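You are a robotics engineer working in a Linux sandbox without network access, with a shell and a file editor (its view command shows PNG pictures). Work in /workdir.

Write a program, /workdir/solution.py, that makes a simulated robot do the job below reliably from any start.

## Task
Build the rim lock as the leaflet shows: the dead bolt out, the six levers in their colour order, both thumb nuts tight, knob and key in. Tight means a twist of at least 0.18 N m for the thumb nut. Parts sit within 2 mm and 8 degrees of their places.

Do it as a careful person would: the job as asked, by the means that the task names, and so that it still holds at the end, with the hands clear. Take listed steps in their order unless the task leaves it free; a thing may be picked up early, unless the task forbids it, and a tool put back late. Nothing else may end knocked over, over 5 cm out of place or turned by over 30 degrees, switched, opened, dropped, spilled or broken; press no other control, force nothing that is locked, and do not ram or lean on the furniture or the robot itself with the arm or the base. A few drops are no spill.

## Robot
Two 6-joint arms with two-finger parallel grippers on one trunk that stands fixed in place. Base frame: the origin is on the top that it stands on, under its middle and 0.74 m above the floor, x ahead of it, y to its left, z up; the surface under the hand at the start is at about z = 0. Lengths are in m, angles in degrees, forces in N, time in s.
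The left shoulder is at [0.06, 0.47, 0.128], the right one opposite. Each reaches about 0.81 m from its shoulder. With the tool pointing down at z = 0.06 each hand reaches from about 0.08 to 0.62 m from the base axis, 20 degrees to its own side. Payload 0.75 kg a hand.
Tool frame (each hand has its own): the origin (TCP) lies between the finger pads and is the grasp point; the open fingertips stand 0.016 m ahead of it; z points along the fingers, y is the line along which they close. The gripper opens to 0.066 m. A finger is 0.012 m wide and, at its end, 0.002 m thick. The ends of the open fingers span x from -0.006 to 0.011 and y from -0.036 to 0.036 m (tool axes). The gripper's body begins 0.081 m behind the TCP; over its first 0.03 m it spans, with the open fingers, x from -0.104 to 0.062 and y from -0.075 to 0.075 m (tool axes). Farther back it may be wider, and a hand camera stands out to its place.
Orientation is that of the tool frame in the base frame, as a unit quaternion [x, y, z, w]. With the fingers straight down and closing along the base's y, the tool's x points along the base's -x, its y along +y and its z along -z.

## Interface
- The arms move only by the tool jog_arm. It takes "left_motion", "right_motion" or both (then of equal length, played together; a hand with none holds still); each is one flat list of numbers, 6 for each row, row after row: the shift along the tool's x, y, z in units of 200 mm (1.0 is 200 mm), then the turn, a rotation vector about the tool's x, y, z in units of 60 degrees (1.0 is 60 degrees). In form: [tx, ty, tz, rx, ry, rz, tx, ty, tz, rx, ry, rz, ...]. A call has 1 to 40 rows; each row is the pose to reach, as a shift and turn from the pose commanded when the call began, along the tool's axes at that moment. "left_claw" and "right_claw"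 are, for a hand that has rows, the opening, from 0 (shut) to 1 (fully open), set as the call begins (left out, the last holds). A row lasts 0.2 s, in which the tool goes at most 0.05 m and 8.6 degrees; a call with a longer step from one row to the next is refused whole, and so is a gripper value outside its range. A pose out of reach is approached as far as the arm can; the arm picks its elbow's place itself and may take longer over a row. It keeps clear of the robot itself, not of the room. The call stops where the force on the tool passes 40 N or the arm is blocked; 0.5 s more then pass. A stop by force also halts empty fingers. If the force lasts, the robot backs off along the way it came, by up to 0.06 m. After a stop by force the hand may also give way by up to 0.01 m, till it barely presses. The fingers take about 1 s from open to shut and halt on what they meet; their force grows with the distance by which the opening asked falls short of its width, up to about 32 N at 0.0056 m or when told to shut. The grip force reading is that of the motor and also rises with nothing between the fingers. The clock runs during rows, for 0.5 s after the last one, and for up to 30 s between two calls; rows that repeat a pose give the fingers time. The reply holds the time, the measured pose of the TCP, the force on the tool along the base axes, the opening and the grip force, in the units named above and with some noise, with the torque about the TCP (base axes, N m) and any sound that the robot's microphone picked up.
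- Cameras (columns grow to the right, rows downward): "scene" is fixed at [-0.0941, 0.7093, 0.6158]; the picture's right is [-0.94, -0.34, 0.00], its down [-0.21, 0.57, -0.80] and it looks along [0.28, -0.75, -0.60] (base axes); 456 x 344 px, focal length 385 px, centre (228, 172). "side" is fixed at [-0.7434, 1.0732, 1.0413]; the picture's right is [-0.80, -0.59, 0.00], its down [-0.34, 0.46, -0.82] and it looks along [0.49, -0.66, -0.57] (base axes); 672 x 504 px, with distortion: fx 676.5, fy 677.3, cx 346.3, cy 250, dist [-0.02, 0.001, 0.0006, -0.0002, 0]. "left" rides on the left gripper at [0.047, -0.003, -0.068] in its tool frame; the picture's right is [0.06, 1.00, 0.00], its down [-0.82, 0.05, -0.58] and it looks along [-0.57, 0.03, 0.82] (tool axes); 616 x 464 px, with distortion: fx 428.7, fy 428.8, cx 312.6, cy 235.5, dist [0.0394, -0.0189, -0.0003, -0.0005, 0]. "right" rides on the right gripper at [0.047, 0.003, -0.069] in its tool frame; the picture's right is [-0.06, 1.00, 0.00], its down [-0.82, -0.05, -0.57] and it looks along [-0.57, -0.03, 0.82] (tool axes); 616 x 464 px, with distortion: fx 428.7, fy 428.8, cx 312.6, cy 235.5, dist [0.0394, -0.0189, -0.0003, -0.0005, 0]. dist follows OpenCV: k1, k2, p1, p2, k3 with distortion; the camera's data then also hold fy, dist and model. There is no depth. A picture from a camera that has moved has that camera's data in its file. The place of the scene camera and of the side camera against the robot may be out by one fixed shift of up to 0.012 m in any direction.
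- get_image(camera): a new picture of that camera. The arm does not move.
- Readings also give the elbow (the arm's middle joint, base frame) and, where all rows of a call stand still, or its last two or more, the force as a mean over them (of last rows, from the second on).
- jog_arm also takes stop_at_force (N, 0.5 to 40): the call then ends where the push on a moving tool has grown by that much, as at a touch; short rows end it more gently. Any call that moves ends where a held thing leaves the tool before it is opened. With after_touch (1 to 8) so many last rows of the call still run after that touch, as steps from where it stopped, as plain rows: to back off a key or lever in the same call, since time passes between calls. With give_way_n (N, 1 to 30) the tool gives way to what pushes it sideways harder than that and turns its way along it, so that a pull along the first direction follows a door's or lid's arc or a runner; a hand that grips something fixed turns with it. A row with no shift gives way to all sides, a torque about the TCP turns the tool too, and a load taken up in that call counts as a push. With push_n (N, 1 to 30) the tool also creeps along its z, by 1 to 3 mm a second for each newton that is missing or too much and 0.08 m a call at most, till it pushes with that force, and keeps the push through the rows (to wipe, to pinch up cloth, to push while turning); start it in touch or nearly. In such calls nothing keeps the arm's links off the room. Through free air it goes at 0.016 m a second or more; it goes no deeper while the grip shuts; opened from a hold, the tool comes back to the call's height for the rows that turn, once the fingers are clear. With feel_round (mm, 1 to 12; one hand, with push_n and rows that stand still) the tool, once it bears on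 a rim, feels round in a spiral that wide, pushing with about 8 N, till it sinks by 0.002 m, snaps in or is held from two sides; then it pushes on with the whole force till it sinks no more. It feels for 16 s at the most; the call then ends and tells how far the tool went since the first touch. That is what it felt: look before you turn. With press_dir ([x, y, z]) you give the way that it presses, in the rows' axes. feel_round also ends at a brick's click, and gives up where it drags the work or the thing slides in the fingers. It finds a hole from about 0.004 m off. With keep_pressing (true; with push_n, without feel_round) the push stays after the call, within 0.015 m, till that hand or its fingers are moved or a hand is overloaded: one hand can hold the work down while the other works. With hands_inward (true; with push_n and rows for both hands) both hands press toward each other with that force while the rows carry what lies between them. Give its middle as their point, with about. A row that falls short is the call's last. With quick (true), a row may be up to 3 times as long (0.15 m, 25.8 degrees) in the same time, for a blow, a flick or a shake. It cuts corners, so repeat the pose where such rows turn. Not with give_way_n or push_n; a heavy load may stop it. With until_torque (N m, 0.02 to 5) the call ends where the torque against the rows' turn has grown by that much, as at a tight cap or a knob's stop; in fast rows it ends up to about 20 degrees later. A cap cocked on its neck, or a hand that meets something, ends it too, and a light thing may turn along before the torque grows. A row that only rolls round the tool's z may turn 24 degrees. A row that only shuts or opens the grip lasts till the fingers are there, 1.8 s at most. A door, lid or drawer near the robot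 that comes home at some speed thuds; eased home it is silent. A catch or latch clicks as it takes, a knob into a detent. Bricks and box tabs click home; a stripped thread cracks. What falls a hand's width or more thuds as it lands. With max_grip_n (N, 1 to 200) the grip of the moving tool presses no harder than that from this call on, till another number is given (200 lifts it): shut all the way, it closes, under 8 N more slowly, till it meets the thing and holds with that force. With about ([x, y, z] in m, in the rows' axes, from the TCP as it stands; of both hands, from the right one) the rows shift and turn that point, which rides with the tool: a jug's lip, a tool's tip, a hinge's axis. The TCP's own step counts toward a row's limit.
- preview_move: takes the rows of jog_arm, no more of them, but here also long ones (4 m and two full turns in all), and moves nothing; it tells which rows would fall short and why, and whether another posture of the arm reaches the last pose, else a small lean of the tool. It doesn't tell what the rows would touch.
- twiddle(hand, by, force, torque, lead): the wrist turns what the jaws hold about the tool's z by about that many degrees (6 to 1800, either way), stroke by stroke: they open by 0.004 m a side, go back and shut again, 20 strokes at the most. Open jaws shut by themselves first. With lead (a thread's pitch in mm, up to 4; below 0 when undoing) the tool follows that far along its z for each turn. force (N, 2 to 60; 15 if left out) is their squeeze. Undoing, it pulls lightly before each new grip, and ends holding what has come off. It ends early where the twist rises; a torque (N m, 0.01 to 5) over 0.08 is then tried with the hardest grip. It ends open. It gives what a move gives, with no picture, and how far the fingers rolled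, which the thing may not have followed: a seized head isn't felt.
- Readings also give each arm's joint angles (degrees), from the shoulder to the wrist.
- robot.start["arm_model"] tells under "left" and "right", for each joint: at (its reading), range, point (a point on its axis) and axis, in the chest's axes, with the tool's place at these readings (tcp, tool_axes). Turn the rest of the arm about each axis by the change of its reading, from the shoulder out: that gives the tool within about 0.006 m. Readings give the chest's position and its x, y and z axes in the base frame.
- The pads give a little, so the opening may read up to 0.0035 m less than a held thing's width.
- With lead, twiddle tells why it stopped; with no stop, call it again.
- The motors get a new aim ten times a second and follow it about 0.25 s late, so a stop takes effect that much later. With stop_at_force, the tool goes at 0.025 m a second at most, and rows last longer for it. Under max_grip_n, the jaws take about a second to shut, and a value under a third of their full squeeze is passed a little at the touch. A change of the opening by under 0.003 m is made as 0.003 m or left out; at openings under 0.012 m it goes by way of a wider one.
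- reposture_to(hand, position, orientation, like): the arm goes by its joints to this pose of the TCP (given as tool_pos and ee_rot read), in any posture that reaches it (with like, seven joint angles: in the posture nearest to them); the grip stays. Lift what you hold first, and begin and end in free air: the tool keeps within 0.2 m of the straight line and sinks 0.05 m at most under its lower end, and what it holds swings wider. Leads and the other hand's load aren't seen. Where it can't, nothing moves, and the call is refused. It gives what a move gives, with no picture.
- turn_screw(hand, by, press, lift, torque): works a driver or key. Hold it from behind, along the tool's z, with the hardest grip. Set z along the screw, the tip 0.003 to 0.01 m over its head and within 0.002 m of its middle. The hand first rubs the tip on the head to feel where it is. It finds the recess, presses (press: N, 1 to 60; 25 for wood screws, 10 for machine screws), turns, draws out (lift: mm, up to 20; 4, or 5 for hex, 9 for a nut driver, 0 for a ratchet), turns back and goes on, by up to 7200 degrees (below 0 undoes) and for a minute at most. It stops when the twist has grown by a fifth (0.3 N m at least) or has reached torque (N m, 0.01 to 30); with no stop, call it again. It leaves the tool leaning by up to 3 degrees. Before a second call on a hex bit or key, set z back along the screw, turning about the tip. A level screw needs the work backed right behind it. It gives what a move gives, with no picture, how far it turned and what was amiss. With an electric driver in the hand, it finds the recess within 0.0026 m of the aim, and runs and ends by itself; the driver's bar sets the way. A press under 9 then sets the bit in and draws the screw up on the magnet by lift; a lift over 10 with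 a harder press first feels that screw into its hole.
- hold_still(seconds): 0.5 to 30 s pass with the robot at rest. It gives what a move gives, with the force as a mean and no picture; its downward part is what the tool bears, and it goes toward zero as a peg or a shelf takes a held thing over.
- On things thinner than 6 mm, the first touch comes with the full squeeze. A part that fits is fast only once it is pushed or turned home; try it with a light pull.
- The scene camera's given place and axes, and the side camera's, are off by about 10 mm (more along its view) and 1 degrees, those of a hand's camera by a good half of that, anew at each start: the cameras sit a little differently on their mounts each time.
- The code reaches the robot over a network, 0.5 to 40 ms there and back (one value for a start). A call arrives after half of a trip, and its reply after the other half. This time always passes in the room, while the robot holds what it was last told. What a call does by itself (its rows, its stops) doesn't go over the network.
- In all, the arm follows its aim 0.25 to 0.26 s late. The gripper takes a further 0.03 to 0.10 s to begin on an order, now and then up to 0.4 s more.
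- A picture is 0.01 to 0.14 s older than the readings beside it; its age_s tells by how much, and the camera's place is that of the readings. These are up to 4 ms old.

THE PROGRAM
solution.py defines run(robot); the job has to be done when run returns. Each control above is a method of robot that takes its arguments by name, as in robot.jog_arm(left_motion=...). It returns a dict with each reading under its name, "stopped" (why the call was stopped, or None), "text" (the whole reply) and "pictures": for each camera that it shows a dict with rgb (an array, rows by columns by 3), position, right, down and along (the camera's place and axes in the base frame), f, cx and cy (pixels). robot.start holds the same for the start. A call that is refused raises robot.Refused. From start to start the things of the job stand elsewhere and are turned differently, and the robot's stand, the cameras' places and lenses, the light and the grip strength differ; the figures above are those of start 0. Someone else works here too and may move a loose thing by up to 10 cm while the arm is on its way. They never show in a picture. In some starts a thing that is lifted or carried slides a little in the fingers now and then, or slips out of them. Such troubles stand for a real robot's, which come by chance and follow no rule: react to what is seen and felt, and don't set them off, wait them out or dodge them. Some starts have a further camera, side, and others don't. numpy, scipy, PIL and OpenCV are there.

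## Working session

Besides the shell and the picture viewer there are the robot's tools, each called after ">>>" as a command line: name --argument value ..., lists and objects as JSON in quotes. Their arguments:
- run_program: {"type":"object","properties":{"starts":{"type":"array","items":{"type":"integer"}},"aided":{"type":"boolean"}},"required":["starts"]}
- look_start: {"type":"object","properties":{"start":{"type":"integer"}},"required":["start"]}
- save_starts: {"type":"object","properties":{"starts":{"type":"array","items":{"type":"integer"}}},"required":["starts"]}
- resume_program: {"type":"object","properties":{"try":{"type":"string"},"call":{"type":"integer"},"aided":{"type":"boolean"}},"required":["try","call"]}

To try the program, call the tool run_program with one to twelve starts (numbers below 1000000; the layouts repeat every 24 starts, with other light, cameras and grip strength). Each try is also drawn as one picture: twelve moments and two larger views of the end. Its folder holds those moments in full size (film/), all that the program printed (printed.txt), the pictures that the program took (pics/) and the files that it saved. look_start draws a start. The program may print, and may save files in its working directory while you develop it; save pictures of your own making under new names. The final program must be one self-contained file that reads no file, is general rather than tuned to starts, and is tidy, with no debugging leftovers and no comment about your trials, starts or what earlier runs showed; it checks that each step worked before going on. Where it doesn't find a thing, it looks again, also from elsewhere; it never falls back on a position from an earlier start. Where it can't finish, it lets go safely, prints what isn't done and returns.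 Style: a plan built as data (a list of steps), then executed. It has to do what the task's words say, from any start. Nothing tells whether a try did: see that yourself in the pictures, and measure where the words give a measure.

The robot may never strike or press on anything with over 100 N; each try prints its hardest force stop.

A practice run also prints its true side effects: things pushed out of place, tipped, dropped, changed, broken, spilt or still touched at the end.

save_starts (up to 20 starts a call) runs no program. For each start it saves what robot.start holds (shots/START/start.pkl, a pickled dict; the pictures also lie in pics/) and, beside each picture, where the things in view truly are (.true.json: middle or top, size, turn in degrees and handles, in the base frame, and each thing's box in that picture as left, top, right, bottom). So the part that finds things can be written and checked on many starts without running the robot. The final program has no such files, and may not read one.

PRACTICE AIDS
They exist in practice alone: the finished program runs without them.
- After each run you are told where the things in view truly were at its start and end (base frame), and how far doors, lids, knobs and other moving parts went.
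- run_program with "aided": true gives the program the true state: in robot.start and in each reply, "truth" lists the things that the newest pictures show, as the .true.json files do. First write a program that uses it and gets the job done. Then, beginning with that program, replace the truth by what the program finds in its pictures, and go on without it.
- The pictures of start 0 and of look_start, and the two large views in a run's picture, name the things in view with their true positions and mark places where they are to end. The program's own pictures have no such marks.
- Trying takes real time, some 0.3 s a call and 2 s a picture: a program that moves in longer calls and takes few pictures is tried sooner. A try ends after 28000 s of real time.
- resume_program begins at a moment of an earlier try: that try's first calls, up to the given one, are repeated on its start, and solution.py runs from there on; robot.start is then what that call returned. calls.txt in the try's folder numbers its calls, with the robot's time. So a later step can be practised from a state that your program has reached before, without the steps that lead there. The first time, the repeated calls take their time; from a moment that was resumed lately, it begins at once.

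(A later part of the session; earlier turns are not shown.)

```bash
cd /workdir && cat src/60_rig.py src/70_bench.py
```

```text
# ---------------------------------------------------------------- the robot in its room

LOW_CRUISE, CRUISE, HIGH_CRUISE = 55, 78, 170  # heights of travel: of a load, over all parts, and before the survey
PARK = {"left": at(200, 340, 230) @ DOWN, "right": at(200, -340, 230) @ DOWN}


class Thing:
    def __init__(self, name, shape, place=None):
        self.name, self.shape, self.place = name, shape, place
        self.seat = None  # its place in the case's axes, once it belongs to the lock


class Rig:
    """Both arms with their cameras, what stands round them, and the ways between."""

    def __init__(self, robot):
        self.robot = robot
        self.arms = [Arm(self, side) for side in SHOULDER]
        self.things = [Thing("stand", stand_bulk(), np.eye(4))]
        self.cruise = HIGH_CRUISE
        for arm in self.arms:
            arm.read(robot.start)

    def call(self, name, **arguments):
        try:
            reply = getattr(self.robot, name)(**arguments)
        except self.robot.Refused as refusal:
            raise Snag(f"{name} was refused: {refusal}")
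        for arm in self.arms:
            arm.read(reply)
        return reply

    def picture(self, arm):
        return View(self.robot.get_image(camera=arm.side)["pictures"][arm.side], arm)

    def find_camera(self, arm, view):
        """Learns from the fingers in a picture where the camera sits in the hand."""
        shape = fingers_shape(view.width)
        if arm.camera_cov is None:
            arm.camera = inv(tool_pose(arm.side, view.q)) @ view.given
            starts = [place for depth in range(-16, 17, 4)
                      for _, place in view.slide(shape, at(0, 0, depth) @ inv(arm.camera), 70)]
            fits = [view.fit(shape, start, spread(3, 3, 3, .5, .5, .5), reach=8) for start in starts]
            fit, cov = max(fits, key=lambda fit: fit.score), spread(5, 5, 5, .5, .5, .5)
        else:
            cov = arm.camera_cov + spread(.1, .1, .1, .02, .02, .02)
            fit = view.fit(shape, inv(arm.camera), cov, reach=3)
        if fit.score > 0.5:
            arm.camera, arm.camera_cov = inv(fit.place), np.linalg.inv(np.linalg.inv(cov) + fit.info)

    def standing(self, *without):
        """The things whose places are known and that no hand holds."""
        without += tuple(arm.held for arm in self.arms)
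        return [thing for thing in self.things if thing.place is not None and thing not in without]

    def room(self, arm, *without):
        """All that this arm must keep clear of, as one shape; the other hand counts as parked."""
        shape = Shape()
        for thing in self.standing(*without):
            shape.add(thing.shape, thing.place, edges=False)
        return shape.add(hand_bulk(FULL_OPENING), PARK[self.other(arm).side], edges=False)

    def other(self, arm):
        return self.arms[arm is self.arms[0]]

    def route(self, arm, start, goal, room, load):
        """Postures that lead up, across and down from one pose of the hand to another; None if there is no way."""
        def lowest(hand):
            return apply(hand, load.hull)[:, 2].min()

        step = to_step(inv(start) @ goal)
        near = np.linalg.norm((goal - start)[:2, 3]) < 40 and np.linalg.norm(step[3:]) < 25
        floor = min(lowest(start), lowest(goal))
        cruise = LOW_CRUISE if arm.held else self.cruise
        for level in (floor if near else max(floor, cruise)) + np.array([0, 15, 35, 65, 100, 150]):
            over = [raised(end, max(0, level - lowest(end))) for end in (start, goal)]
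            up, down = line(start, over[0]), [over[1]] + line(over[1], goal)
            postures = [arm.joints_for(hand) for hand in up + down]
            if min(map(arm.room_at, postures)) < min(1, arm.room_at(arm.q) - 3):
                continue
            a, b = postures[len(up) - 1:len(up) + 1]
            count = int(np.abs((b - a) * [2, 2, 2, 1, 1, 0.6]).max() / 5) + 2
            across = [arm.fix @ arm.chain(q)[-1] for q in np.linspace(a, b, count)]
            if (all(room.gap(load, hand) > 7 and lowest(hand) > level - 12 for hand in across)
                    and all(room.gap(load, hand) > min(0, room.gap(load, start)) - 1 for hand in up[:-1] + down[1:-1])):
                return postures
        return None

    def way(self, arm, goal, opening=None):
        """A free route from where the hand is, by way of open ground if need be; None if there is none."""
        load = Shape().add(hand_bulk(round(max(arm.width, opening or 0))))
        if arm.held:
            load.add(arm.held.shape, arm.in_hand, edges=False)
        room, middle = self.room(arm), at(220, SHOULDER[arm.side][1] / 3, 220) @ DOWN
        for stops in ([], [PARK[arm.side]], [middle]):
            stops = [arm.hand, *stops, goal]
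            legs = [self.route(arm, a, b, room, load) for a, b in zip(stops, stops[1:])]
            if None not in legs:
                return sum(legs, [])
        return None

    def travel(self, arm, goal, opening=None):
        if goal is not PARK[arm.side]:
            self.park(self.other(arm))
        arm.fix = np.eye(4)
        path = self.way(arm, goal, opening)
        if path is None:
            raise Snag("there is no free way for the " + arm.side + " hand")
        arm.follow(path, opening=opening)
        arm.check_arrival()

    def park(self, arm):
        if np.linalg.norm((arm.hand - PARK[arm.side])[:3, 3]) > 40:
            self.travel(arm, PARK[arm.side])

    def look(self, point, distance, arms=None, azimuths=range(0, 360, 30), pitches=(-10, 15), unlike=()):
        """Takes a picture of a point from a free pose, if it can from a direction unlike those of earlier views."""
        point, options = np.array(point, float), []
        for arm in arms or self.arms:
            room, load = self.room(arm), hand_bulk(FULL_OPENING)
            for azimuth, pitch, extra in itertools.product(azimuths, pitches, (0, 30, 70, 120)):
                hand = rz(azimuth) @ ry(pitch) @ rx(180)
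                ray = (hand @ arm.camera)[:3, :3] @ unit(np.array([0, -0.17, 1]))
                eye = point - ray * (distance + extra)
                hand = at(*(eye - (hand @ arm.camera)[:3, 3])) @ hand
                q = arm.joints_for(hand)
                if arm.room_at(q) > 6 and q[2] > 25:
                    alike = max([ray @ unit(point - view.camera[:3, 3]) for view in unlike], default=0)
                    cost = np.abs(q - arm.q).max() / 200 + extra / 60 + 8 * max(0, alike - 0.6) + abs(q[2] - 100) / 100
                    options.append((cost, arm, hand, eye, room, load))
        for _, arm, hand, eye, room, load in sorted(options, key=lambda option: option[0]):
            hidden = room.hides(eye, point[None] + 25 * unit(eye - point))[0]
            if not hidden and room.gap(load, hand) > 12 and self.way(arm, hand, FULL_OPENING):
                try:
                    self.travel(arm, hand, None if arm.held else FULL_OPENING)
                except Snag:
                    return None
                return self.picture(arm)
        return None


# ---------------------------------------------------------------- the bench

SURVEY = [((170, 20), 90, -12, 310), ((170, 0), 0, 5, 290), ((170, 0), 190, 0, 300), ((340, 130), 150, -10, 320),
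          ((370, 380), 120, -20, 330), ((260, 330), 160, -20, 330), ((220, 230), 80, -15, 320),
          ((40, 150), 30, -20, 330), ((70, 290), -20, -22, 330)]  # left hand: aim, azimuth, pitch, distance
CASE_VIEWS = [(90, 10, 220), (150, 0, 230), (130, -25, 200), (60, -20, 190), (30, -10, 230), (-30, 0, 250)]
TABLE_GRID = [(x, y * (-1) ** k, 0) for k, x in enumerate((10, 150, 290, 420)) for y in range(-450, 451, 150)]
HOMES = {"dead bolt": at(-35.1, -56, 8), "latch": at(-34.2, 0, 8), "key": at(-5.2, 62, 0),
         "packing washer": at(61.8, 62, 8), "latch spring": at(71, -56, 4.5)}
AT_HOME = spread(1.5, 1.5, 0.5, 0.4, 0.4, 2)
CASE_STOREYS = 12, 24, 37  # heights at which a stray part may lie in or on the case
Match = collections.namedtuple("Match", "kind place cov merit evidence")


def level(place, height):
    return at(*place[:2, 3], height) @ rz(heading(place))


def covers(thing, point):
    """Whether a point is over a level thing."""
    return np.all(np.abs(apply(inv(thing.place), point)[:2]) < thing.shape.hull[:, :2].max(axis=0))


class Bench:
    """Finds out where things are, and keeps the arms calibrated against those that are fixed."""

    def __init__(self, rig, names):
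        self.rig, self.sightings, self.grey, self.duds = rig, [], {}, []
        table = kinds()
        self.parts = [Part(name, table[name]) for name in names]
        self.case, self.easel = Thing("case", jig_shape().add(case_shape())), Thing("leaflet", leaflet_shape())
        self.jig, self.case.seat = Thing("jig", jig_shape()), np.eye(4)
        self.boards = [Thing("parts board", parts_board_shape()), Thing("lever board", board_shape(218.7, 178.9)),
                       Thing("cover block", board_shape(150, 110)), Thing("peg strip", strip_shape())]
        self.holders = [Thing("holders", shape) for shape in holder_shapes()]
        rig.things += [self.case, self.jig, self.easel, *self.boards, *self.parts, *self.holders]

    def named(self, name):
        return [part for part in self.parts if part.name.endswith(name)]

    def lock(self):
        """The case and what has been fitted to it."""
        return [thing for thing in self.rig.things if thing.seat is not None]

    def survey(self):
        rig = self.rig
        for arm in rig.arms:
            rig.find_camera(arm, View(rig.robot.start["pictures"][arm.side], arm))
            arm.take_aim()
        views = self.find_fixtures()
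        rig.cruise = CRUISE + 25
        for arm in rig.arms[::-1]:
            side = np.sign(SHOULDER[arm.side][1])
            for azimuth, pitch, distance in CASE_VIEWS:
                view = rig.look(self.case.place[:3, 3] - [0, 0, 12], distance, [arm], [azimuth * side], [pitch])
                if view:
                    self.sight(view, self.case, self.case.shape, spread(3, 3, 3, 1, 1, 1))
                    views.append(view)
        self.jig.place, self.case.shape = self.case.place, case_shape()
        for holder, board in zip(self.holders, self.boards):
            holder.place = board.place
        self.house(views)
        self.search([part for part in self.parts if part.place is None], views)
        rig.cruise = CRUISE

    def sweep_room(self, shift=(0, 0)):
        views = []
        for arm in self.rig.arms:
            side = np.sign(SHOULDER[arm.side][1])
            views += [self.rig.look((x + shift[0], y * side + shift[1], 0), distance, [arm], [azimuth * side], [pitch])
                      for (x, y), azimuth, pitch, distance in SURVEY]
        return [view for view in views if view]

    def find_fixtures(self):
        """Looks round, from other places if need be, for the case and the boards; returns the views."""
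        for shift in ((0, 0), (35, -40), (-25, 40)):
            views = self.sweep_room(shift)
            for view in views:
                self.rig.find_camera(view.arm, view)
            try:
                self.find_case(views)
                self.find_boards(views)
                return views
            except Snag as snag:
                print(f"survey: {snag}")
                self.sightings, self.grey = [], {}
                for thing in (self.case, *self.boards):
                    thing.place = None
                for arm in self.rig.arms:
                    arm.offsets = np.zeros(15)
        raise Lost("the case and the boards were not found")

    def take_in(self, view, thing, fit, weight=1.0):
        in_hand = view.arm.camera @ fit.place
        self.sightings.append((view.arm, view.q, thing, in_hand, weight * with_slack(fit.info, in_hand)))
        calibrate(self.rig.arms, list({sighting[2]: 0 for sighting in self.sightings}), self.sightings)

    def sight(self, view, thing, shape, cov, weight=1.0):
        blockers = view.blockers(self.rig.standing(thing, *self.parts))
        if view.shows(shape, thing.place, blockers) > 0.3:
            fit = view.locate(shape, thing.place, cov, blockers)
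            if fit.score > 0.45:
                self.take_in(view, thing, fit, weight)

    def find_case(self, views):
        shape = self.case.shape
        for view in views:
            if view.arm in self.grey:
                self.sight(view, self.case, shape, spread(8, 8, 8, 3, 3, 3))
                continue
            middle = view.ground(view.centre - [0, 70], CASE_HEIGHT)
            fit = view.hunt(shape, [at(*middle) @ spin for spin in spins(6)], 100, 2.5, spread(10, 10, 10, 4, 4, 4),
                            self.rig.standing(self.case))
            if fit.score > 0.45 and view.share(shape, fit) > 0.5:
                self.grey[view.arm] = view.tint(apply(view.camera @ fit.place @ at(0, 0, FLOOR),
                                                      np.c_[rectangle(-40, 40, -25, 25), np.zeros(4)]))
                if self.case.place is None:
                    self.case.place = level(view.camera @ fit.place, CASE_HEIGHT)
                self.take_in(view, self.case, fit)
        if len(self.grey) < 2:
            raise Snag("the case was not seen by both hands")

    def find_board(self, chart, views, board, homes):
        """Finds a board by its outline, and tells which way round it lies by the parts that it carries."""
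        load, places = Shape(), []
        for part, home in homes:
            load.add(part.shape, home)
        laden = Shape().add(board.shape).add(load)
        for _, place in chart.sweep(board.shape, [at(*chart.centre) @ spin for spin in spins(3)], 400, keep=1):
            if len(places) < 4 and all(np.linalg.norm((place - other)[:2, 3]) > 15 for other in places):
                places += [place, place @ rz(180)]

        def merit(place):
            near = [(view, view.blockers(self.rig.standing(*self.parts))) for view in views]
            fits = [view.fit(laden, inv(view.camera) @ place, spread(3, 3, 2, .5, .5, 2), blockers, 9)
                    for view, blockers in near if view.shows(board.shape, place, blockers) > 0.3]
            return sum(fit.score * fit.count for fit in fits) / (1 + sum(fit.count for fit in fits))
        place = max(places, key=merit)
        if merit(place) < 0.3:
            raise Snag(f"the {board.name} was not found")
        board.place = place
        for view in views:
            # a board's edges are blunt, and say less than the parts on it
            self.sight(view, board, board.shape, spread(3, 3, 1, .3, .3, 1.5), weight=0.01)
            if homes:
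                self.sight(view, board, load, spread(3, 3, 2, .5, .5, 1.5), weight=0.5)

    def find_boards(self, views):
        """The boards, and the leaflet, which faces the case."""
        chart = Chart(views, (180, 0, BOARD_HEIGHT), 520, 3, self.rig.standing(), bold=3)
        for board, homes in self.homes(self.named("lever")):
            self.find_board(chart, views, board, homes)
        behind = level(self.case.place @ at(0, 250, 0), 0)
        chart = Chart(views, behind[:3, 3], 400, 3, self.rig.standing(), bold=3)
        self.easel.place = chart.sweep(leaflet_shape(10), [behind @ rz(a) for a in np.arange(-30, 30, 1.5)], 160)[0][1]

    def homes(self, levers):
        return zip(self.boards, [[(self.named(name)[0], home) for name, home in HOMES.items()],
                                 list(zip(levers, LEVER_HOMES)), [(self.named("cover")[0], at(0, 0, 10))], []])

    def house(self, views):
        """Puts down the parts that have a home as lying there; each is looked at again before it is taken."""
        for board, homes in self.homes(self.by_colour(views, self.named("lever"))):
            for part, home in homes:
                part.place, part.cov, part.sure = board.place @ home, AT_HOME, True

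    def tint(self, views, kind, place):
        """The colour of a part's patch against that of the case, in each view that shows it."""
        patch = apply(place, kind.patch)
        return [view.tint(patch) - self.grey[view.arm] for view in views
                if view.clear(apply(inv(view.camera), patch), view.blockers([])).mean() > 0.7]

    def by_colour(self, views, levers):
        """The levers in the order of their homes."""
        tints = np.array([np.mean(self.tint(views, levers[0].kind, self.boards[1].place @ home) or [np.zeros(3)], axis=0)
                          for home in LEVER_HOMES])
        return min(itertools.permutations(levers),
                   key=lambda order: np.sum((tints - [lever.kind.tint for lever in order]) ** 2))

    def likeness(self, views, kind, place):
        """How well the colour at a place fits a kind, from 0 to 1."""
        misses = [(tint - kind.tint) / (0.15, 0.3, 0.9) for tint in self.tint(views, kind, place)]
        return max([1 / (1 + 0.1 * (miss @ miss) ** 2) for miss in misses], default=0.5)

    def support(self, point):
        """The height of the table or the board under a point."""
        return BOARD_HEIGHT * any(covers(board, point) for board in self.boards)

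    def bed(self, part):
        """Lets a part that seems to float or to be sunk a little rest on what is under it, level if it nearly is."""
        place, middle = part.place, at(*part.kind.middle)
        hull = apply(place, part.shape.hull)
        floor = self.support(hull.mean(axis=0))
        floor = min(0, floor, 1.7 * floor, key=lambda height: abs(hull[:, 2].min() - height))
        if abs(hull[:, 2].min() - floor) < 3.5:
            if min(lean(place), 180 - lean(place)) < min(7, 250 / part.kind.size):
                place = at(*(place @ middle)[:3, 3]) @ rz(heading(place)) @ rx(180 * (lean(place) > 90)) @ inv(middle)
                part.cov = carry(middle) @ spread(1, 1, 0.5, 0.3, 0.3, 2) @ carry(middle).T
            place = raised(place, floor - apply(place, part.shape.hull)[:, 2].min())
        if part.kind.round:
            spin = rz(np.degrees(np.arctan2(place[2, 1], place[2, 0])))
            place, part.cov = place @ spin, carry(inv(spin)) @ part.cov @ carry(inv(spin)).T
        part.place = place

    def guesses(self, view, pixel, kind, rest, known):
        """The best fits of a kind that lies in a given way at a spot in a view, for each height that it may lie at."""
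        turns = [turned @ at(*-kind.middle) for turned in rest.turns(kind.size)]
        heights = [-apply(turned, kind.shape.hull)[:, 2].min() for turned in turns]
        floors = [1.2 * self.support(view.ground(pixel, heights[0] + BOARD_HEIGHT))]
        floors += [z for z in CASE_STOREYS if covers(self.jig, view.ground(pixel, heights[0] + z))]
        for floor in floors:
            places = [at(*view.ground(pixel, floor + height)) @ turned for turned, height in zip(turns, heights)]
            distance = np.linalg.norm(apply(places[0], kind.middle) - view.camera[:3, 3])
            yield view.hunt(kind.shape, places, 6 + 0.45 * kind.size, max(1.3 * distance / view.focal[0], kind.size / 70),
                            spread(3, 3, 3, 6, 6, 6), known, tries=2)

    def afloat(self, kind, place, known):
        """How far a part at this place would be from resting on anything."""
        hull = apply(place, kind.shape.hull)
        low = hull[hull[:, 2].argmin()]
        gaps = [abs(low[2] - height) for height in (0, self.support(low), self.support(hull.mean(axis=0)))]
        if low[2] > self.support(low) + 3:
            gaps += [max(0, thing.shape.gap(kind.shape, inv(thing.place) @ place)) for thing in known]
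        return min(gaps)

    def confirm(self, views, kind, place, rest, known):
        """Refines a guess in all views that show it."""
        axes = carry(at(*kind.middle)) @ carry(pose(inv(place), (0, 0, 0)))
        cov = axes @ spread(5, 5, 5, *[10 if rest.leaning else 3] * 2, 10) @ axes.T
        sights = [(view, view.blockers(known)) for view in views]
        sights = [(view, blockers) for view, blockers in sights if view.shows(kind.shape, place, blockers) > 0.5]
        for _ in range(2):
            rows, cov = [(0.2, 0.3, 0)], cov + spread(1, 1, 1, 1, 1, 3)
            for view, blockers in sights:
                *belief, fit = view.observe(kind.shape, place, cov + spread(.4, .4, .4, .2, .2, .2), blockers)
                rows.append(((330 / np.linalg.norm(fit.place[:3, 3])) ** 3, fit.score, fit.evidence))
                if fit.score > 0.35:
                    place, cov = belief
        weights, scores, evidence = np.array(rows).T
        likely = self.likeness(views, kind, place) / (1 + (self.afloat(kind, place, known) / (12 if rest.leaning else 8)) ** 2)
        merit = likely * (weights @ scores) / weights.sum()
        return Match(kind, place, cov, merit, likely * (weights @ evidence) * (0.8 if rest.leaning else 1))

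    def identify(self, views, view, pixel, kind, known):
        """The best match for a kind at a spot in one of the views, or None; it leans only if nothing else fits well."""
        found = []
        for leans in (False, True):
            for rest in (rest for rest in kind.rests if rest.leaning == leans):
                for fit in self.guesses(view, pixel, kind, rest, known):
                    likeness = self.likeness([view], kind, view.camera @ fit.place)
                    found.append((fit.evidence * likeness, fit.score * likeness, view.camera @ fit.place, rest))
            if not 0.15 < max(merit for _, merit, _, _ in found) < 0.75:
                break
        found = sorted([guess for guess in found if guess[1] > 0.2], key=lambda guess: -guess[0])
        views = sorted(views, key=lambda other: other is not view)
        matches = [self.confirm(views, kind, place, rest, known)
                   for evidence, _, place, rest in found[:6] if evidence > 0.6 * found[0][0]]
        return max(matches, key=lambda match: match.evidence, default=None)

    def search(self, parts, views, hint=None):
        """Finds these parts among the spots that nothing known explains; those that are not found lose their places."""
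        known, matches = self.rig.standing(*parts), []
        supports = self.boards + self.holders + ([] if hint is None else [self.jig] + self.lock())
        spots = [(*spot, view) for view in views for spot in view.spots(known, supports)]
        if hint is not None:
            spots = [(strength / (60 + np.linalg.norm(view.ground(pixel, hint[2]) - hint)), pixel, view)
                     for strength, pixel, view in spots]
            spots += [(np.inf, view.project(apply(inv(view.camera), hint)), view) for view in views]
        for _, pixel, view in sorted(spots, key=lambda spot: -spot[0])[:30 if hint is None else 12]:
            sure = [part for part, match in self.assign(parts, matches).items() if match.merit > part.kind.plain + 0.1]
            if view.clear(apply(inv(view.camera), view.ground(pixel[None])), view.blockers(sure, 8)[1:])[0]:
                kinds_left = {part.kind: 0 for part in parts if part not in sure}
                matches += filter(None, [self.identify(views, view, pixel, kind, known + sure) for kind in kinds_left])
        return self.assign(parts, matches)

    def assign(self, parts, matches):
        """Gives the parts the best matches that overlap neither each other nor a part of the same kind."""
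        placed = {}
        for part in parts:
            part.place = None
        for match in sorted(matches, key=lambda match: -match.merit):
            wanted = [part for part in parts if part.kind is match.kind and part.place is None]
            rivals = [part for part in self.parts if part in placed or part.kind is match.kind and part.place is not None]
            free = all(part.shape.gap(match.kind.shape, inv(part.place) @ match.place) > -3 for part in rivals)
            point = apply(match.place, match.kind.middle)
            dud = any(kind is match.kind and np.linalg.norm(point - spot) < 12 for kind, spot in self.duds)
            if match.merit > 0.3 and wanted and free and not dud:
                wanted[0].place, wanted[0].cov, placed[wanted[0]] = match.place, match.cov, match
        return placed

    def inspect(self, part):
        """Looks at a part from close by and from two sides; tells whether it is there."""
        point, views = apply(part.place, part.kind.middle), []
        for _ in range(3):
            views += filter(None, [self.rig.look(point, 130 + part.kind.size, unlike=views)])
            match = len(views) > 1 and self.search([part], views, point).get(part)
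            note("inspect", part.name, len(views), match and match.merit, match and to_step(part.place))
            if match and match.merit > part.kind.plain:
                self.bed(part)
                return True
            if match:
                point = apply(part.place, part.kind.middle)
        part.place = None
        return False

    def ever_wider(self, hints):
        """Views of the likely points, then of the room, then of all the table; each lot with its point."""
        for hint in hints:
            views = []
            for _ in range(3):
                views += filter(None, [self.rig.look(hint, 250, unlike=views)])
            yield views, hint
        yield self.sweep_room((20, 20)), None
        yield list(filter(None, [self.rig.look(point, 250) for point in TABLE_GRID])), None

    def find(self, part):
        """Finds a part where it was last seen, else round about there, else on the case, else anywhere."""
        hints, self.duds = [] if part.place is None else [apply(part.place, part.kind.middle)], []
        if hints and self.inspect(part):
            return
        for views, hint in self.ever_wider(hints + [self.case.place[:3, 3] - (0, 0, 10)]):
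            for _ in range(3):
                self.search([other for other in self.parts if other.place is None], views, hint)
                if part.place is None:
                    break
                point = apply(part.place, part.kind.middle)
                if self.inspect(part):
                    return
                self.duds.append((part.kind, point))
        raise Lost(f"the {part.name} was not found")
```

```bash
cd /workdir && cat dev/data.py tmp/pl.py tmp/pl2.py; sed -n 1,200p src/40_models.py
```

```text
exec(open('/workdir/dev/lib.py').read())
_D={}
def run11(s):
    if s not in _D: _D[s]=pickle.load(open(f'/workdir/runs/011_start{s}/pics.pkl','rb'))
    return _D[s]
def raw(p,gain=None):
    im=p['rgb'][:,:,::-1].astype(float)
    if gain is None: gain=min(3,235/np.percentile(im,99))
    return np.clip(im*gain,0,255).astype(np.uint8)
def crop(p,c,half,scale=3,gain=None):
    pic=Picture(p);u=pic.project(apply(inv(p['cam']),np.array(c,float)))
    h=half*pic.focal[0]/np.linalg.norm(p['cam'][:3,3]-c)
    s=scale
    M=np.array([[s/(2*h),0,-(u[0]-h)*s/(2*h)],[0,s/(2*h),-(u[1]-h)*s/(2*h)]])
    im=cv2.warpAffine(p['rgb'][:,:,::-1].copy(),M,(s,s),flags=cv2.INTER_CUBIC).astype(float)
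    if gain is None: gain=min(3,235/np.percentile(im,99))
    return np.clip(im*gain,0,255).astype(np.uint8)
def truth(s):
    T={}
    for p in run11(s)['pics']:
        for t in p['truth'] or []:
            L=T.setdefault(t['name'],[]);c=np.array(t['centre'])*1000
            if all(np.linalg.norm(c-o['c'])>8 for o in L): L.append(dict(t,c=c))
    return T
def aimed(p,T):
    L=T[p['tag']];cam=p['cam']
    return min(L,key=lambda t:np.linalg.norm(t['c']-cam[:3,3]))
def views_of(s,idx,place,shape,extra=(),reach=24,cov=spread(3,3,3,1.5,1.5,1.5)):
    V=[]
    for i in idx:
        p=run11(s)['pics'][i];pic=Picture(p);bl=[(fingers_bulk(p['width']),inv(p['Y']),1.5)]+[(sh,inv(p['cam'])@M,m) for sh,M,m in extra]
        M=inv(p['cam'])@place
        c=[pic.fit(shape,m,cov,bl,reach=8) for _,m in pic.slide(shape,M,reach,bl,3)]
        if not c: continue
        f=max(c,key=lambda f:f.score);V.append([pic,f.place,bl,p])
    return V
def show(V,sh,name='tmp/a.png',cols=4,w=450,h=330):
    cv2.imwrite(name,fitmont([overlay(v[0],[(sh,v[1])],4,'auto',blockers=v[2]) for v in V],cols,w,h))
def worlds(V,ref):
    for v in V: print(to_step(inv(ref)@v[3]['cam']@v[1]).round(1))
def learn_world(make,par,sets,fixed=(),widths=(5,4,3,2,1.4,1,1,.8,.8),sig=3.,level=.3,reach=24,extra=()):
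    """sets: (start, indices, world place); one pose per set, small corrections per view"""
    par=dict(par);p0=dict(par);names=[k for k in par if k not in fixed];n=len(names)
    W=[M.copy() for _,_,M in sets];V=[]
    for k,(s,idx,M) in enumerate(sets):
        for v in views_of(s,idx,M,make(par),reach=reach,extra=extra,cov=spread(2,2,2,1,1,1)):
            V.append(v+[k,v[3]['cam']])
    cs=np.array([.4,.4,.4,.15,.15,.15])
    for width in widths:
        sh=make(par);alt=[make({**par,k:par[k]+.01}) for k in names]
        N=n+6*len(W)+6*len(V);H=np.zeros((N,N));g=np.zeros(N);sc=[]
        H[:n,:n]=np.eye(n)/sig**2;g[:n]=[(p0[k]-par[k])/sig**2 for k in names]
        for k,M in enumerate(W):
            w=np.array([20,20,20,level,level,10.])**-2 if lean(sets[k][2])%180<1 or lean(sets[k][2])>179 else np.array([20,20,20,10,10,10.])**-2
            a=n+6*k;H[a:a+6,a:a+6]+=np.diag(w);g[a:a+6]-=w*to_step(inv(sets[k][2])@M)
        for j,v in enumerate(V):
            pic,M,bl,p,k,cam=v
            i,a=pic.visible(sh,M,bl);b0=n+6*len(W)+6*j
            e=to_step(inv(W[k])@cam@M);A=np.zeros((6,N));A[:,b0:b0+6]=np.eye(6);A[:,n+6*k:n+6*k+6]=-np.eye(6)
            C=carry(inv(M));I=np.linalg.inv(C@np.diag(cs**2)@C.T);H+=A.T@I@A;g-=A.T@I@e
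            if len(i)<8: sc.append(0);continue
            X,px,nr=pic.outline(sh,M,i,a);off,sure=pic.edges_near(px,nr,2.5*width+1)
            Wt=sure/(1+(off/width)**2)**2;b=Wt.argmax(1);r=np.arange(len(i));w=Wt[r,b]/(0.25+0.03*np.bincount(i)[i]);o=off[r,b]
            sc.append(np.mean(sure[r,b]*np.exp(-.5*(o/.9)**2)))
            J=np.zeros((len(i),N));J[:,b0:b0+6]=pic.rates(M,X,nr)
            for c,s in enumerate(alt): J[:,c]=np.sum((pic.project(apply(M,s.points(i,a)))-px)*nr,1)/.01
            H+=J.T@(J*w[:,None]);g+=J.T@(w*o)
        d=np.linalg.solve(H,g)
        for k,x in zip(names,d): par[k]+=x
        for k in range(len(W)): W[k]=W[k]@from_step(d[n+6*k:n+6*k+6])
        for j,v in enumerate(V): v[1]=v[1]@from_step(d[n+6*len(W)+6*j:][:6])
    sd=np.sqrt(np.diag(np.linalg.inv(H)))
    print(' '.join(f'{k}={par[k]:.2f}'+(f'(±{s:.1f})' if s>.15 else '') for k,s in zip(names,sd)));print('scores',np.round(sc,2))
    for M,(s,_,M0) in zip(W,sets): print(' set',s,(M[:3,3]-M0[:3,3]).round(1),to_step(inv(M0)@M)[3:].round(1))
    return par,V,W
class FakeRobot:
    class Refused(Exception): pass
    def __init__(s,start=0): s.start=pickle.load(open(f'/workdir/shots/{start}/start.pkl','rb'))
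def load(run,s):
    """a rig and its views as recorded"""
    D=pickle.load(open(glob.glob(f'/workdir/runs/{run:03d}_start{s}/pics.pkl')[0],'rb'));rig=Rig(FakeRobot());views=[]
    for a in rig.arms: a.__dict__.update(D['arms'][a.side])
    for k,p in enumerate(D['pics']):
        a=rig.arms[p['side']=='right'];a.q,a.width=p['q'],p['width'];v=View(p,a);v.number=k;v.shot=p;views.append(v)
    return rig,views,D
def truth_of(D):
    T={}
    for p in D['pics']:
        for t in p['truth'] or []:
            L=T.setdefault(t['name'],[]);c=np.array(t['centre'])*1000
            if all(np.linalg.norm(c-o['c'])>8 for o in L): L.append(dict(t,c=c))
    return T
NAMES=['dead bolt']+[c+' lever' for c in LEVER_TINTS]+['key bush','packing washer','latch','latch spring','follower','cover','thumb nut','thumb nut','key','knob']
TRUE={'thumb nut':'thumb nut','key bush':'key bush','follower':'knob follower','knob':'door knob'}
def bench13(s):
    rig,V,D=load(13,s);n=[v.arm.side for v in V].index('right');S=V[:9]+V[n:n+9];B=Bench(rig,NAMES);P=pickle.load(open(f'/workdir/tmp/bench{s}.pkl','rb'))
    for i,t in enumerate(rig.things): t.place=P['things'][i]
    for a,o,g in zip(rig.arms,P['off'],P['grey']): a.offsets=o;B.grey[a]=g
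    return B,S,V,D

class load:
    """pictures of a run: load('022_start0')[k]"""
    def __init__(s,name):
        s.dir=sorted(glob.glob(f'/workdir/runs/{name}*'),key=len)[0];s.D=pickle.load(open(s.dir+'/pics.pkl','rb'));s.pics=s.D['pics']
        s.files=sorted([f for f in glob.glob(s.dir+'/pics/*.png')],key=lambda f:int(os.path.basename(f).split('_')[0]))
        s.files=[f for f in s.files if not os.path.basename(f).startswith('000_')]
    def __getitem__(s,k):
        p=s.pics[k]
        if p['rgb'] is None:
            for f in s.files:
                if f.endswith(p['side']+'.png') and np.allclose(json.load(open(f[:-3]+'json'))['position'],p['position'],atol=2e-5) and abs(json.load(open(f[:-3]+'json')).get('age_s',0)-p['age_s'])<1e-6:
                    p['rgb']=cv2.imread(f)[:,:,::-1].copy();break
        return p
class FakeRobot:
    Refused=Exception
    def __init__(s): s.start=pickle.load(open('/workdir/shots/0/start.pkl','rb'))
def world(run,k):
    """rig, bench and builder as they were before step k"""
    exec(open('/workdir/dev/x_run.py').read().split('def state')[1].join(['def state','']).split('def _picture')[0],globals());globals()['CALLS']=[0]
    rig=Rig(FakeRobot());bench=Bench(rig,PART_NAMES);restore(rig,bench,pickle.load(open(f'/workdir/runs/{run}/state{k}.pkl','rb')))
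    for t in rig.things:
        if t.place is not None: t.place=from_step(to_step(t.place))
    return rig,bench,Builder(rig,bench)
class OldView(View):
    def __init__(s,p,rig):
        Picture.__init__(s,p);s.arm=rig.arms[p['side']=='right'];s.q=p['q'];s.width=round(p['width'],1);s.fix=np.eye(4);s._cam=p['cam']
    @property
    def camera(s): return s.fix@s._cam
exec(open('/workdir/dev/data.py').read())
import time
def d(m): return m and (m.arm.side,round(m.cost,1),'take',m.take.opening,m.take.short,'tilt',round(180-lean(m.take.place@m.grip.place)),'leave',m.leave.opening,m.leave.short,'tilt',round(180-lean(m.leave.place@m.grip.place)),'lean',round(lean(m.leave.place)),m.leave.place[:2,3].round())
def lay(part,x,y,yaw,R,z=0):
    T=rz(yaw)@R@at(*-part.kind.middle);return at(x,y,z-apply(T,part.shape.hull)[:,2].min())@T
def test(run,k,name,place,tag=''):
    rig,bench,b=world(run,k);step=[s for s in PLAN if s.name==name][0];part=bench.named(name)[0]
    if place is not None: part.place=place(part);part.cov=np.eye(6);bench.bed(part)
    t=time.time();pl=Planner(rig,bench,part)
    m=pl.plan(list(filter(step.allows,part.kind.grips)),lambda g:b.seats(step,part),step.drop)
    a=pl.plan(part.kind.grips,pl.resting_places,5)
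    print(name,tag,len(pl.free_spots),f'{time.time()-t:.1f}s\n   direct',d(m),'\n   aside',d(a))
if __name__=='__main__':
  test('022_start4',7,'key bush',lambda p:from_step([267.09,-340.51,5.27,4.94,122.13,130.91]))
  test('022_start6',11,'follower',lambda p:from_step([173.39,-362.5,8.78,7.53,-127.19,126.65]))
  test('022_start0',11,'follower',None);test('022_start16',9,'latch',None)
  for name,k,R,tag in (('red lever',1,np.eye(4),'flat'),('red lever',1,rx(180),'flipped'),('latch',9,rx(180),'flipped'),('latch',9,rx(90),'side'),('dead bolt',0,rx(180),'flipped'),('dead bolt',0,rx(-90),'side'),('packing washer',8,np.eye(4),''),('key',13,ry(90),'lying'),('key',13,ry(-90),'lying'),('thumb nut',13,rx(180),'flipped'),('follower',11,rx(180),'flipped'),('cover',12,np.eye(4),''),('latch spring',10,np.eye(4),'')):
    for yaw in (10,130,250): test('022_start0',k,name,lambda p:lay(p,300,-10,yaw,R),f'{tag} {yaw}')
exec(open('/workdir/tmp/pl.py').read().split("if __name__")[0])
def why(pl,arm,g,H):
    room=pl.rooms[arm];own=[t.name for t in pl.rig.standing(pl.part) for c in t.shape.corners]+['other']*30;hb=hand_bulk(g.width+5)
    S=np.maximum(room.separations(hb,H),hb.separations(room,inv(H)).T);i,j=np.unravel_index(S.argmin(),S.shape)
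    return f'{S.min():.1f} {own[i]}/{j}'
def dbg(run,k,name,place,sel=lambda g:True):
    rig,bench,b=world(run,k);part=bench.named(name)[0];part.place=place(part);part.cov=np.eye(6);bench.bed(part);pl=Planner(rig,bench,part);print(name,len(part.kind.grips))
    for g in part.kind.grips:
      if not sel(g): continue
      hs=[part.place@tw@g.place for tw in part.kind.twins];hs=sorted(hs,key=lambda H:-lean(H))[:2]
      if lean(hs[0])<122: continue
      for arm in rig.arms:
        r=pl.resting_places(g);lv=pl.leave(arm,g,r,7)
        print('  ',arm.side,'pitch',round(g.pitch),g.place[:3,3].round(),[(round(180-lean(H)),round(float(arm.room_at(arm.joints_for(H))),0) if arm.joints_for(H) is not None else None,why(pl,arm,g,H)) for H in hs],'leave',lv and (round(float(lv.cost),1),round(lean(lv.place)),lv.short))
if __name__=='__main__':
  dbg('022_start4',7,'key bush',lambda p:from_step([267.09,-340.51,5.27,4.94,122.13,130.91]),lambda g:20<abs(g.pitch)<75)
  dbg('022_start0',1,'red lever',lambda p:lay(p,300,-10,10,rx(180)),lambda g:g.cost==3)
  dbg('022_start0',13,'key',lambda p:lay(p,300,-10,10,ry(90)))
# ---------------------------------------------------------------- the robot's shapes

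@functools.lru_cache(maxsize=None)
def fingers_shape(width):
    shape = Shape()
    for sign in (1, -1):
        def side(points):
            return (np.array(points, float) + [0, width / 2, 0]) * [1, sign, 1]
        root = [(16.38, 4.49, -25), (16.78, 19.81, -25), (-16.09, 19.81, -25), (-16.09, 3.94, -25)]
        tip = [(8.55, 0, 16.42), (8.55, 1.51, 16.49), (-1.36, 1.51, 16.3), (-1.36, -0.11, 16.3)]
        finger = Shape().loft(side([root, tip])[:, ::sign], solid=False)
        finger.edges = finger.edges[finger.edges[:, :2, 2].max(axis=1) > -25]
        shape.add(finger.mark(side([(6.83, 4.2, -25), (2.25, 1.78, -1.1), (-6.32, 4.13, -25)]), (0, -sign, 0)))
    return shape


@functools.lru_cache(maxsize=None)
def fingers_bulk(width, cuts=(0, 61)):
    """Both fingers and their carriages; each finger is cut in pieces at these distances from its tip."""
    shape = Shape()
    for sign in (1, -1):
        rings = [[(x, y, FINGER_TIP - s) for x in (-1.4 - 0.36 * s, 8.6 + 0.2 * s) for y in (0.1 * s, 1.5 + 0.446 * s)]
                 for s in cuts]
        pieces = [a + b for a, b in zip(rings, rings[1:])] + [list(itertools.product((-26, 26), (5, 33), (-30, -81)))]
        shape.corners += [(np.array(piece) + [0, width / 2, 0]) * [1, sign, 1] for piece in pieces]
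    return shape


@functools.lru_cache(maxsize=None)
def hand_bulk(width):
    """The fingers as they are, and the rail, the two cameras and the wrist with a margin."""
    shape = Shape().add(fingers_bulk(width, (0, 4, 9, 16, 26, 40, 61)))
    shape.bulk(-40, 40, -80, 80, -118, -76).bulk(30, 68, -16, 16, -96, -64).bulk(-46, 46, -46, 46, -230, -112)
    shape.corners.append(np.array([(x, y, z) for x, z in ((-112, -88), (-122, -115), (-70, -145), (-35, -140), (-35, -105))
                                   for y in (-32, 32)], float))
    return shape


def stand_bulk():
    """The table top, the robot's leaning pole and the bases of its arms."""
    shape = Shape().bulk(-900, 900, -900, 900, -50, 0).rod(0, 0, 55, 0, 38).rod(0, 0, 48, 38, 102)
    shape.loft([np.c_[circle(x, 0, 25, 8), np.full(8, z)] for x, z in ((0, 90), (-190, 700))])
    for x, y, _ in SHOULDER.values():
        shape.rod(x, y, 102, 0, 10).rod(x, y, 66, 0, 78).rod(x, y, 54, 78, 200).bulk(x - 210, x, y - 50, y + 50, 0, 62)
    return shape


# ---------------------------------------------------------------- the shapes of the lock and its boards

def jig_shape():
    """The plate and the brackets between which the case lies with a little play, in the case's axes."""
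    s = Shape().prism(rectangle(-92.1, 92.1, -58.1, 58.1, 2), -32, PLATE)
    for a, b in itertools.product((-1, 1), repeat=2):
        s.prism(circle(82 * a, 47 * b, 4.33, 6, 30), PLATE, -22.3, solid=False)
        end = 40 if a == b == 1 else 30
        bracket = np.array([(69.1, 53.1), (45.9, 53.1), (45.9, 46.3), (62.3, 46.3), (62.3, end), (69.1, end)])
        s.prism((bracket * [a, b])[::a * b], PLATE, -16.6, solid=False)
        s.bulk(46 * a, 69 * a, 46.4 * b, 53 * b, PLATE, -16.7).bulk(62.4 * a, 69 * a, end * b, 46.4 * b, PLATE, -16.7)
    return s


def case_shape():
    """The case, with the origin in the middle of the top of its walls."""
    s, plate, floor = Shape(), PLATE, FLOOR
    inside = [(62, -17.4), (58.9, -17.4), (58.9, -42.9), (-58.9, -42.9), (-58.9, 42.9), (58.9, 42.9), (58.9, 38.4)]
    s.prism(np.vstack([[(62, 38.4)], rectangle(-62.05, 62.05, -46.05, 46.05, 2.5), inside]), floor, 0, solid=False)
    for x0, x1, y0, y1 in ((-61, 61, 43, 46), (-61, 61, -46, -43), (-62, -59, -43, 43), (59, 62, -43, -17.5),
                           (59, 62, 38.5, 43)):
        s.bulk(x0, x1, y0, y1, plate, 0)
    s.bulk(-61, 62, -45, 45, plate, floor).box(58.9, 62.05, 5.4, 17.65, floor, 0)
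    s.mark([(62, -17.4, floor), (62, 5.4, floor)]).mark([(62, 17.65, floor), (62, 38.4, floor)])
    s.mark(np.c_[circle(*FOLLOWER_HOLE, 6.43)[[*range(24), 0]], np.full(25, floor)])
    for stud in STUDS:
        s.rod(*stud, 5.07, floor, 0).lathe(*stud, [(2.22, 0), (2.22, 11), (1.6, 12)])
    s.rod(*PIVOT, 1.75, floor, 0).rod(*KEY_PIN, 1.57, floor, -4.1).box(-51.15, -47.5, 20.9, 35.1, floor, -3.5)
    cradle = [(-7.8, floor), (7.8, floor), (7.8, -9.2), (5, -9.2), (5, -14.9), (-5, -14.9), (-5, -9.2), (-7.8, -9.2)]
    for x in (-19.5, -43.05):
        s.prism(np.array(cradle), x - 2.4, x + 2.4, place=at(0, 28, 0) @ rz(90) @ rx(90), solid=False)
        s.bulk(x - 2.4, x + 2.4, 20.2, 35.8, floor, -14.9)
    return s


def dead_bolt_shape():
    plate = np.array([(22.3, 11), (-59.75, 11), (-59.75, -11), (-16.55, -11), (-14.8, -6.1), (-7.9, -6.1), (-6.3, -11),
                      (22.3, -11)])
    s = Shape().prism(plate, 0, 3, solid=False).bulk(-59.7, 22.3, -6, 11, 0, 3)
    s.edges = s.edges[s.edges[:, :2, 0].min(axis=1) < 22]
    s.prism(rectangle(-52.95, -34.55, -3.1, 3.1, 2), 0, 3, hole=True).box(22.3, 59.75, -10.7, 10.7, 0, 17.5)
    return s.lathe(STUMP, 0, [(2.1, 3), (2.1, 20.55), (1.2, 21.55)])


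def lever_shape():
    """A lever without its belly and gate, which differ from one to the next."""
    nose, top = rectangle(0, 57.9, -12, 12, 2.5), LEVER_THICKNESS
    tail = [(6, 12), (-6.5, 8.5), (-8, 6.7), (-8, -6.7), (-6.5, -8.5), (6, -12), (20.9, -12), (42, -12)]
    s = Shape().prism(np.vstack([nose[:5], tail, nose[15:]]), 0, top, solid=False).rod(0, 0, 3.27, 0, top, hole=True)
    s.edges = s.edges[(s.edges[:, :2, 0].min(axis=1) < 20) | (s.edges[:, :2, 0].max(axis=1) > 43)]
    s.bulk(6, 57, -11.9, 11.9, 0, top).bulk(-7, 6, -8.4, 8.4, 0, top)
    cuts = [[(20.9, -12), (20.9, -7.45), (29.9, -7.45)]]
    cuts += [[(a, 3.8), (b, 3.8), (b, -3.8), (a, -3.8)] for a, b in ((38.5, 33.2), (45.5, 50.6))]
    for cut in cuts:
        s.mark([(x, y, top) for x, y in cut]).mark([(x, y, 0) for x, y in cut], (0, 0, -1))
    return s.mark([(7, -12, top), (7, 12, top)]).mark([(29.9, -7.45, top), (29.9, 12, top)])


def ring_shape(outer, inner, z0, z1):
    return Shape().rod(0, 0, outer, z0, z1).rod(0, 0, inner, z0, z1, hole=True)


def latch_shape():
    frame = np.array([(-44.7, 0), (27, 0), (27, 17.5), (9.1, 17.5), (9.1, 6), (-38.95, 6), (-38.95, 16.8), (-44.7, 16.8)])
    s = Shape().prism(frame, -13, 13, place=rx(90), solid=False).box(-38.95, 3, -8.9, 8.9, 0, 6, hole=True)
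    s.bulk(-44.7, -39, -13, 13, 0, 16.8).bulk(9.1, 27, -13, 13, 0, 17.5).bulk(3, 9.1, -13, 13, 0, 6)
    s.bulk(-39, 3, 8.9, 13, 0, 6).bulk(-39, 3, -13, -8.9, 0, 6)
    return s.prism(np.array([(27, 0), (44.7, 0), (44.7, 1.7), (31.5, 17.8), (27, 17.8)]), -10, 10, place=rx(90))


def follower_shape():
    s = Shape().rod(0, 0, 8.25, 0, 21.8).rod(0, 0, 6.1, -2.4, 0).box(-3.7, 3.7, -3.7, 3.7, -2.4, 21.8, hole=True)
    return s.box(-15.55, -4.3, -7.05, 7.05, 0, 9)


def cover_shape():
    top = COVER_THICKNESS
    arc = circle(-1.95, -30.1, 3.92, 18, -60)[:16]
    s = Shape().prism(rectangle(-62, 62, -46.2, 46.2, 3.5), top - 0.05, top, solid=False).bulk(-61, 61, -45, 45, 0, top)
    for hole in (np.vstack([arc, [(-3.85, -42.65), (-0.05, -42.65)]]), *(circle(*stud, 2.7) for stud in STUDS)):
        s.mark(np.c_[np.vstack([hole, hole[:1]]), np.full(len(hole) + 1, top)])
    s.lathe(*FOLLOWER_HOLE, [(14, top), (14, 14), (13, 15)])
    return s.lathe(*FOLLOWER_HOLE, [(5, 14), (6.27, 15)], hole=True)


def nut_shape():
    return Shape().rod(0, 0, 12.45, 3.5, 12.25).rod(0, 0, 6.9, 0, 3.5).rod(0, 0, 2.87, 0, 12.25, hole=True)


def key_shape():
    upright = rz(90) @ rx(90)
    s = Shape().rod(0, 0, 3.38, 0, 38.6).box(-1.5, 1.5, -11.6, -2, 0.3, 8.9)
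    s.prism(rectangle(-13.9, 13.9, 38.6, 60.4, 8.95), -2.05, 2.05, place=upright)
    return s.rod(0, 52.5, 3.4, -2.05, 2.05, hole=True, place=upright)


def knob_shape():
    s = Shape().lathe(0, 0, [(18.7, 50.7), (19.9, 54.3), (19.9, 61.65), (17, 65.7), (8, 67.5)])
    return s.box(-3.34, 3.34, -3.34, 3.34, 0, 34.8).lathe(0, 0, [(8.8, 34.8), (7.1, 50.7)])


def spring_shape():
    return Shape(vague=3.0).rod(0, 0, 4.4, -15, 15, place=ry(90))


def board_shape(length, width):
    """A board on the table, with the origin in the middle of its top."""
    return Shape().box(-length / 2, length / 2, -width / 2, width / 2, -BOARD_HEIGHT, 0)


def parts_board_shape():
    s = board_shape(219, 199.3).add(ring_shape(10.9, 5.25, 0, 36.3), at(-70.2, 62, 0))
    s.add(ring_shape(9.75, 6.6, 0, 4.4), at(73.9, 0, 0))
    for x, y in itertools.product((60, 82), (-62.4, -49.6)):
        s.box(x - 2, x + 2, y - 1.5, y + 1.5, 0, 4.4)
    return s


def holder_shapes():
    """What the parts lie on, for the parts board, the lever board and the cover block."""
    parts = Shape().box(-68, 11, -8, 8, 0, 8).box(-84, -76, -62, -50, 0, 8).box(12, 20, -62, -50, 0, 8).rod(61.8, 62, 4, 0, 8)
    levers = Shape()
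    for home in LEVER_HOMES:
        levers.add(Shape().box(-6, 56, -7, 7, -8, 0).rod(0, 0, 2.5, 0, 3), home)
    return parts, levers, Shape().box(-45, -35, -34, 34, 0, 10).box(35, 45, -34, 34, 0, 10)


def strip_shape():
    s = board_shape(190, 60)
    for x in (-60, 0, 60):
        s.rod(x, 0, 2, 0, 4)
    return s


def leaflet_shape(height=297):
    """The leaflet on its easel, with the origin in the middle of its lower edge."""
    face = rx(60)
    corners = apply(face, [(-210, height, 0), (-210, 0, 0), (210, 0, 0), (210, height, 0)])
    s = Shape().mark(corners, face[:3, 2])
    s.corners.append(np.vstack([corners, [(-210, 200, 0), (210, 200, 0)]]))
    return s


FINGER_TIP, PAD_MIDDLE = 16.4, 3.6  # in the hand's z and x
CASE_HEIGHT, FLOOR, PLATE, BOARD_HEIGHT = 33.5, -22.45, -26.65, 12.0
PIVOT, KEY_PIN, FOLLOWER_HOLE, STUDS = (-34, -6), (-2.05, -29.6), (8, 28), ((47, -33), (-48, -33))
STUMP, LEVER_THICKNESS, COVER_THICKNESS = -1.85, 2.5, 2.5
LEVER_HOMES = [at(x, y, 8) for x in (19.9, -77.8) for y in (57.8, 0, -57.8)]
```

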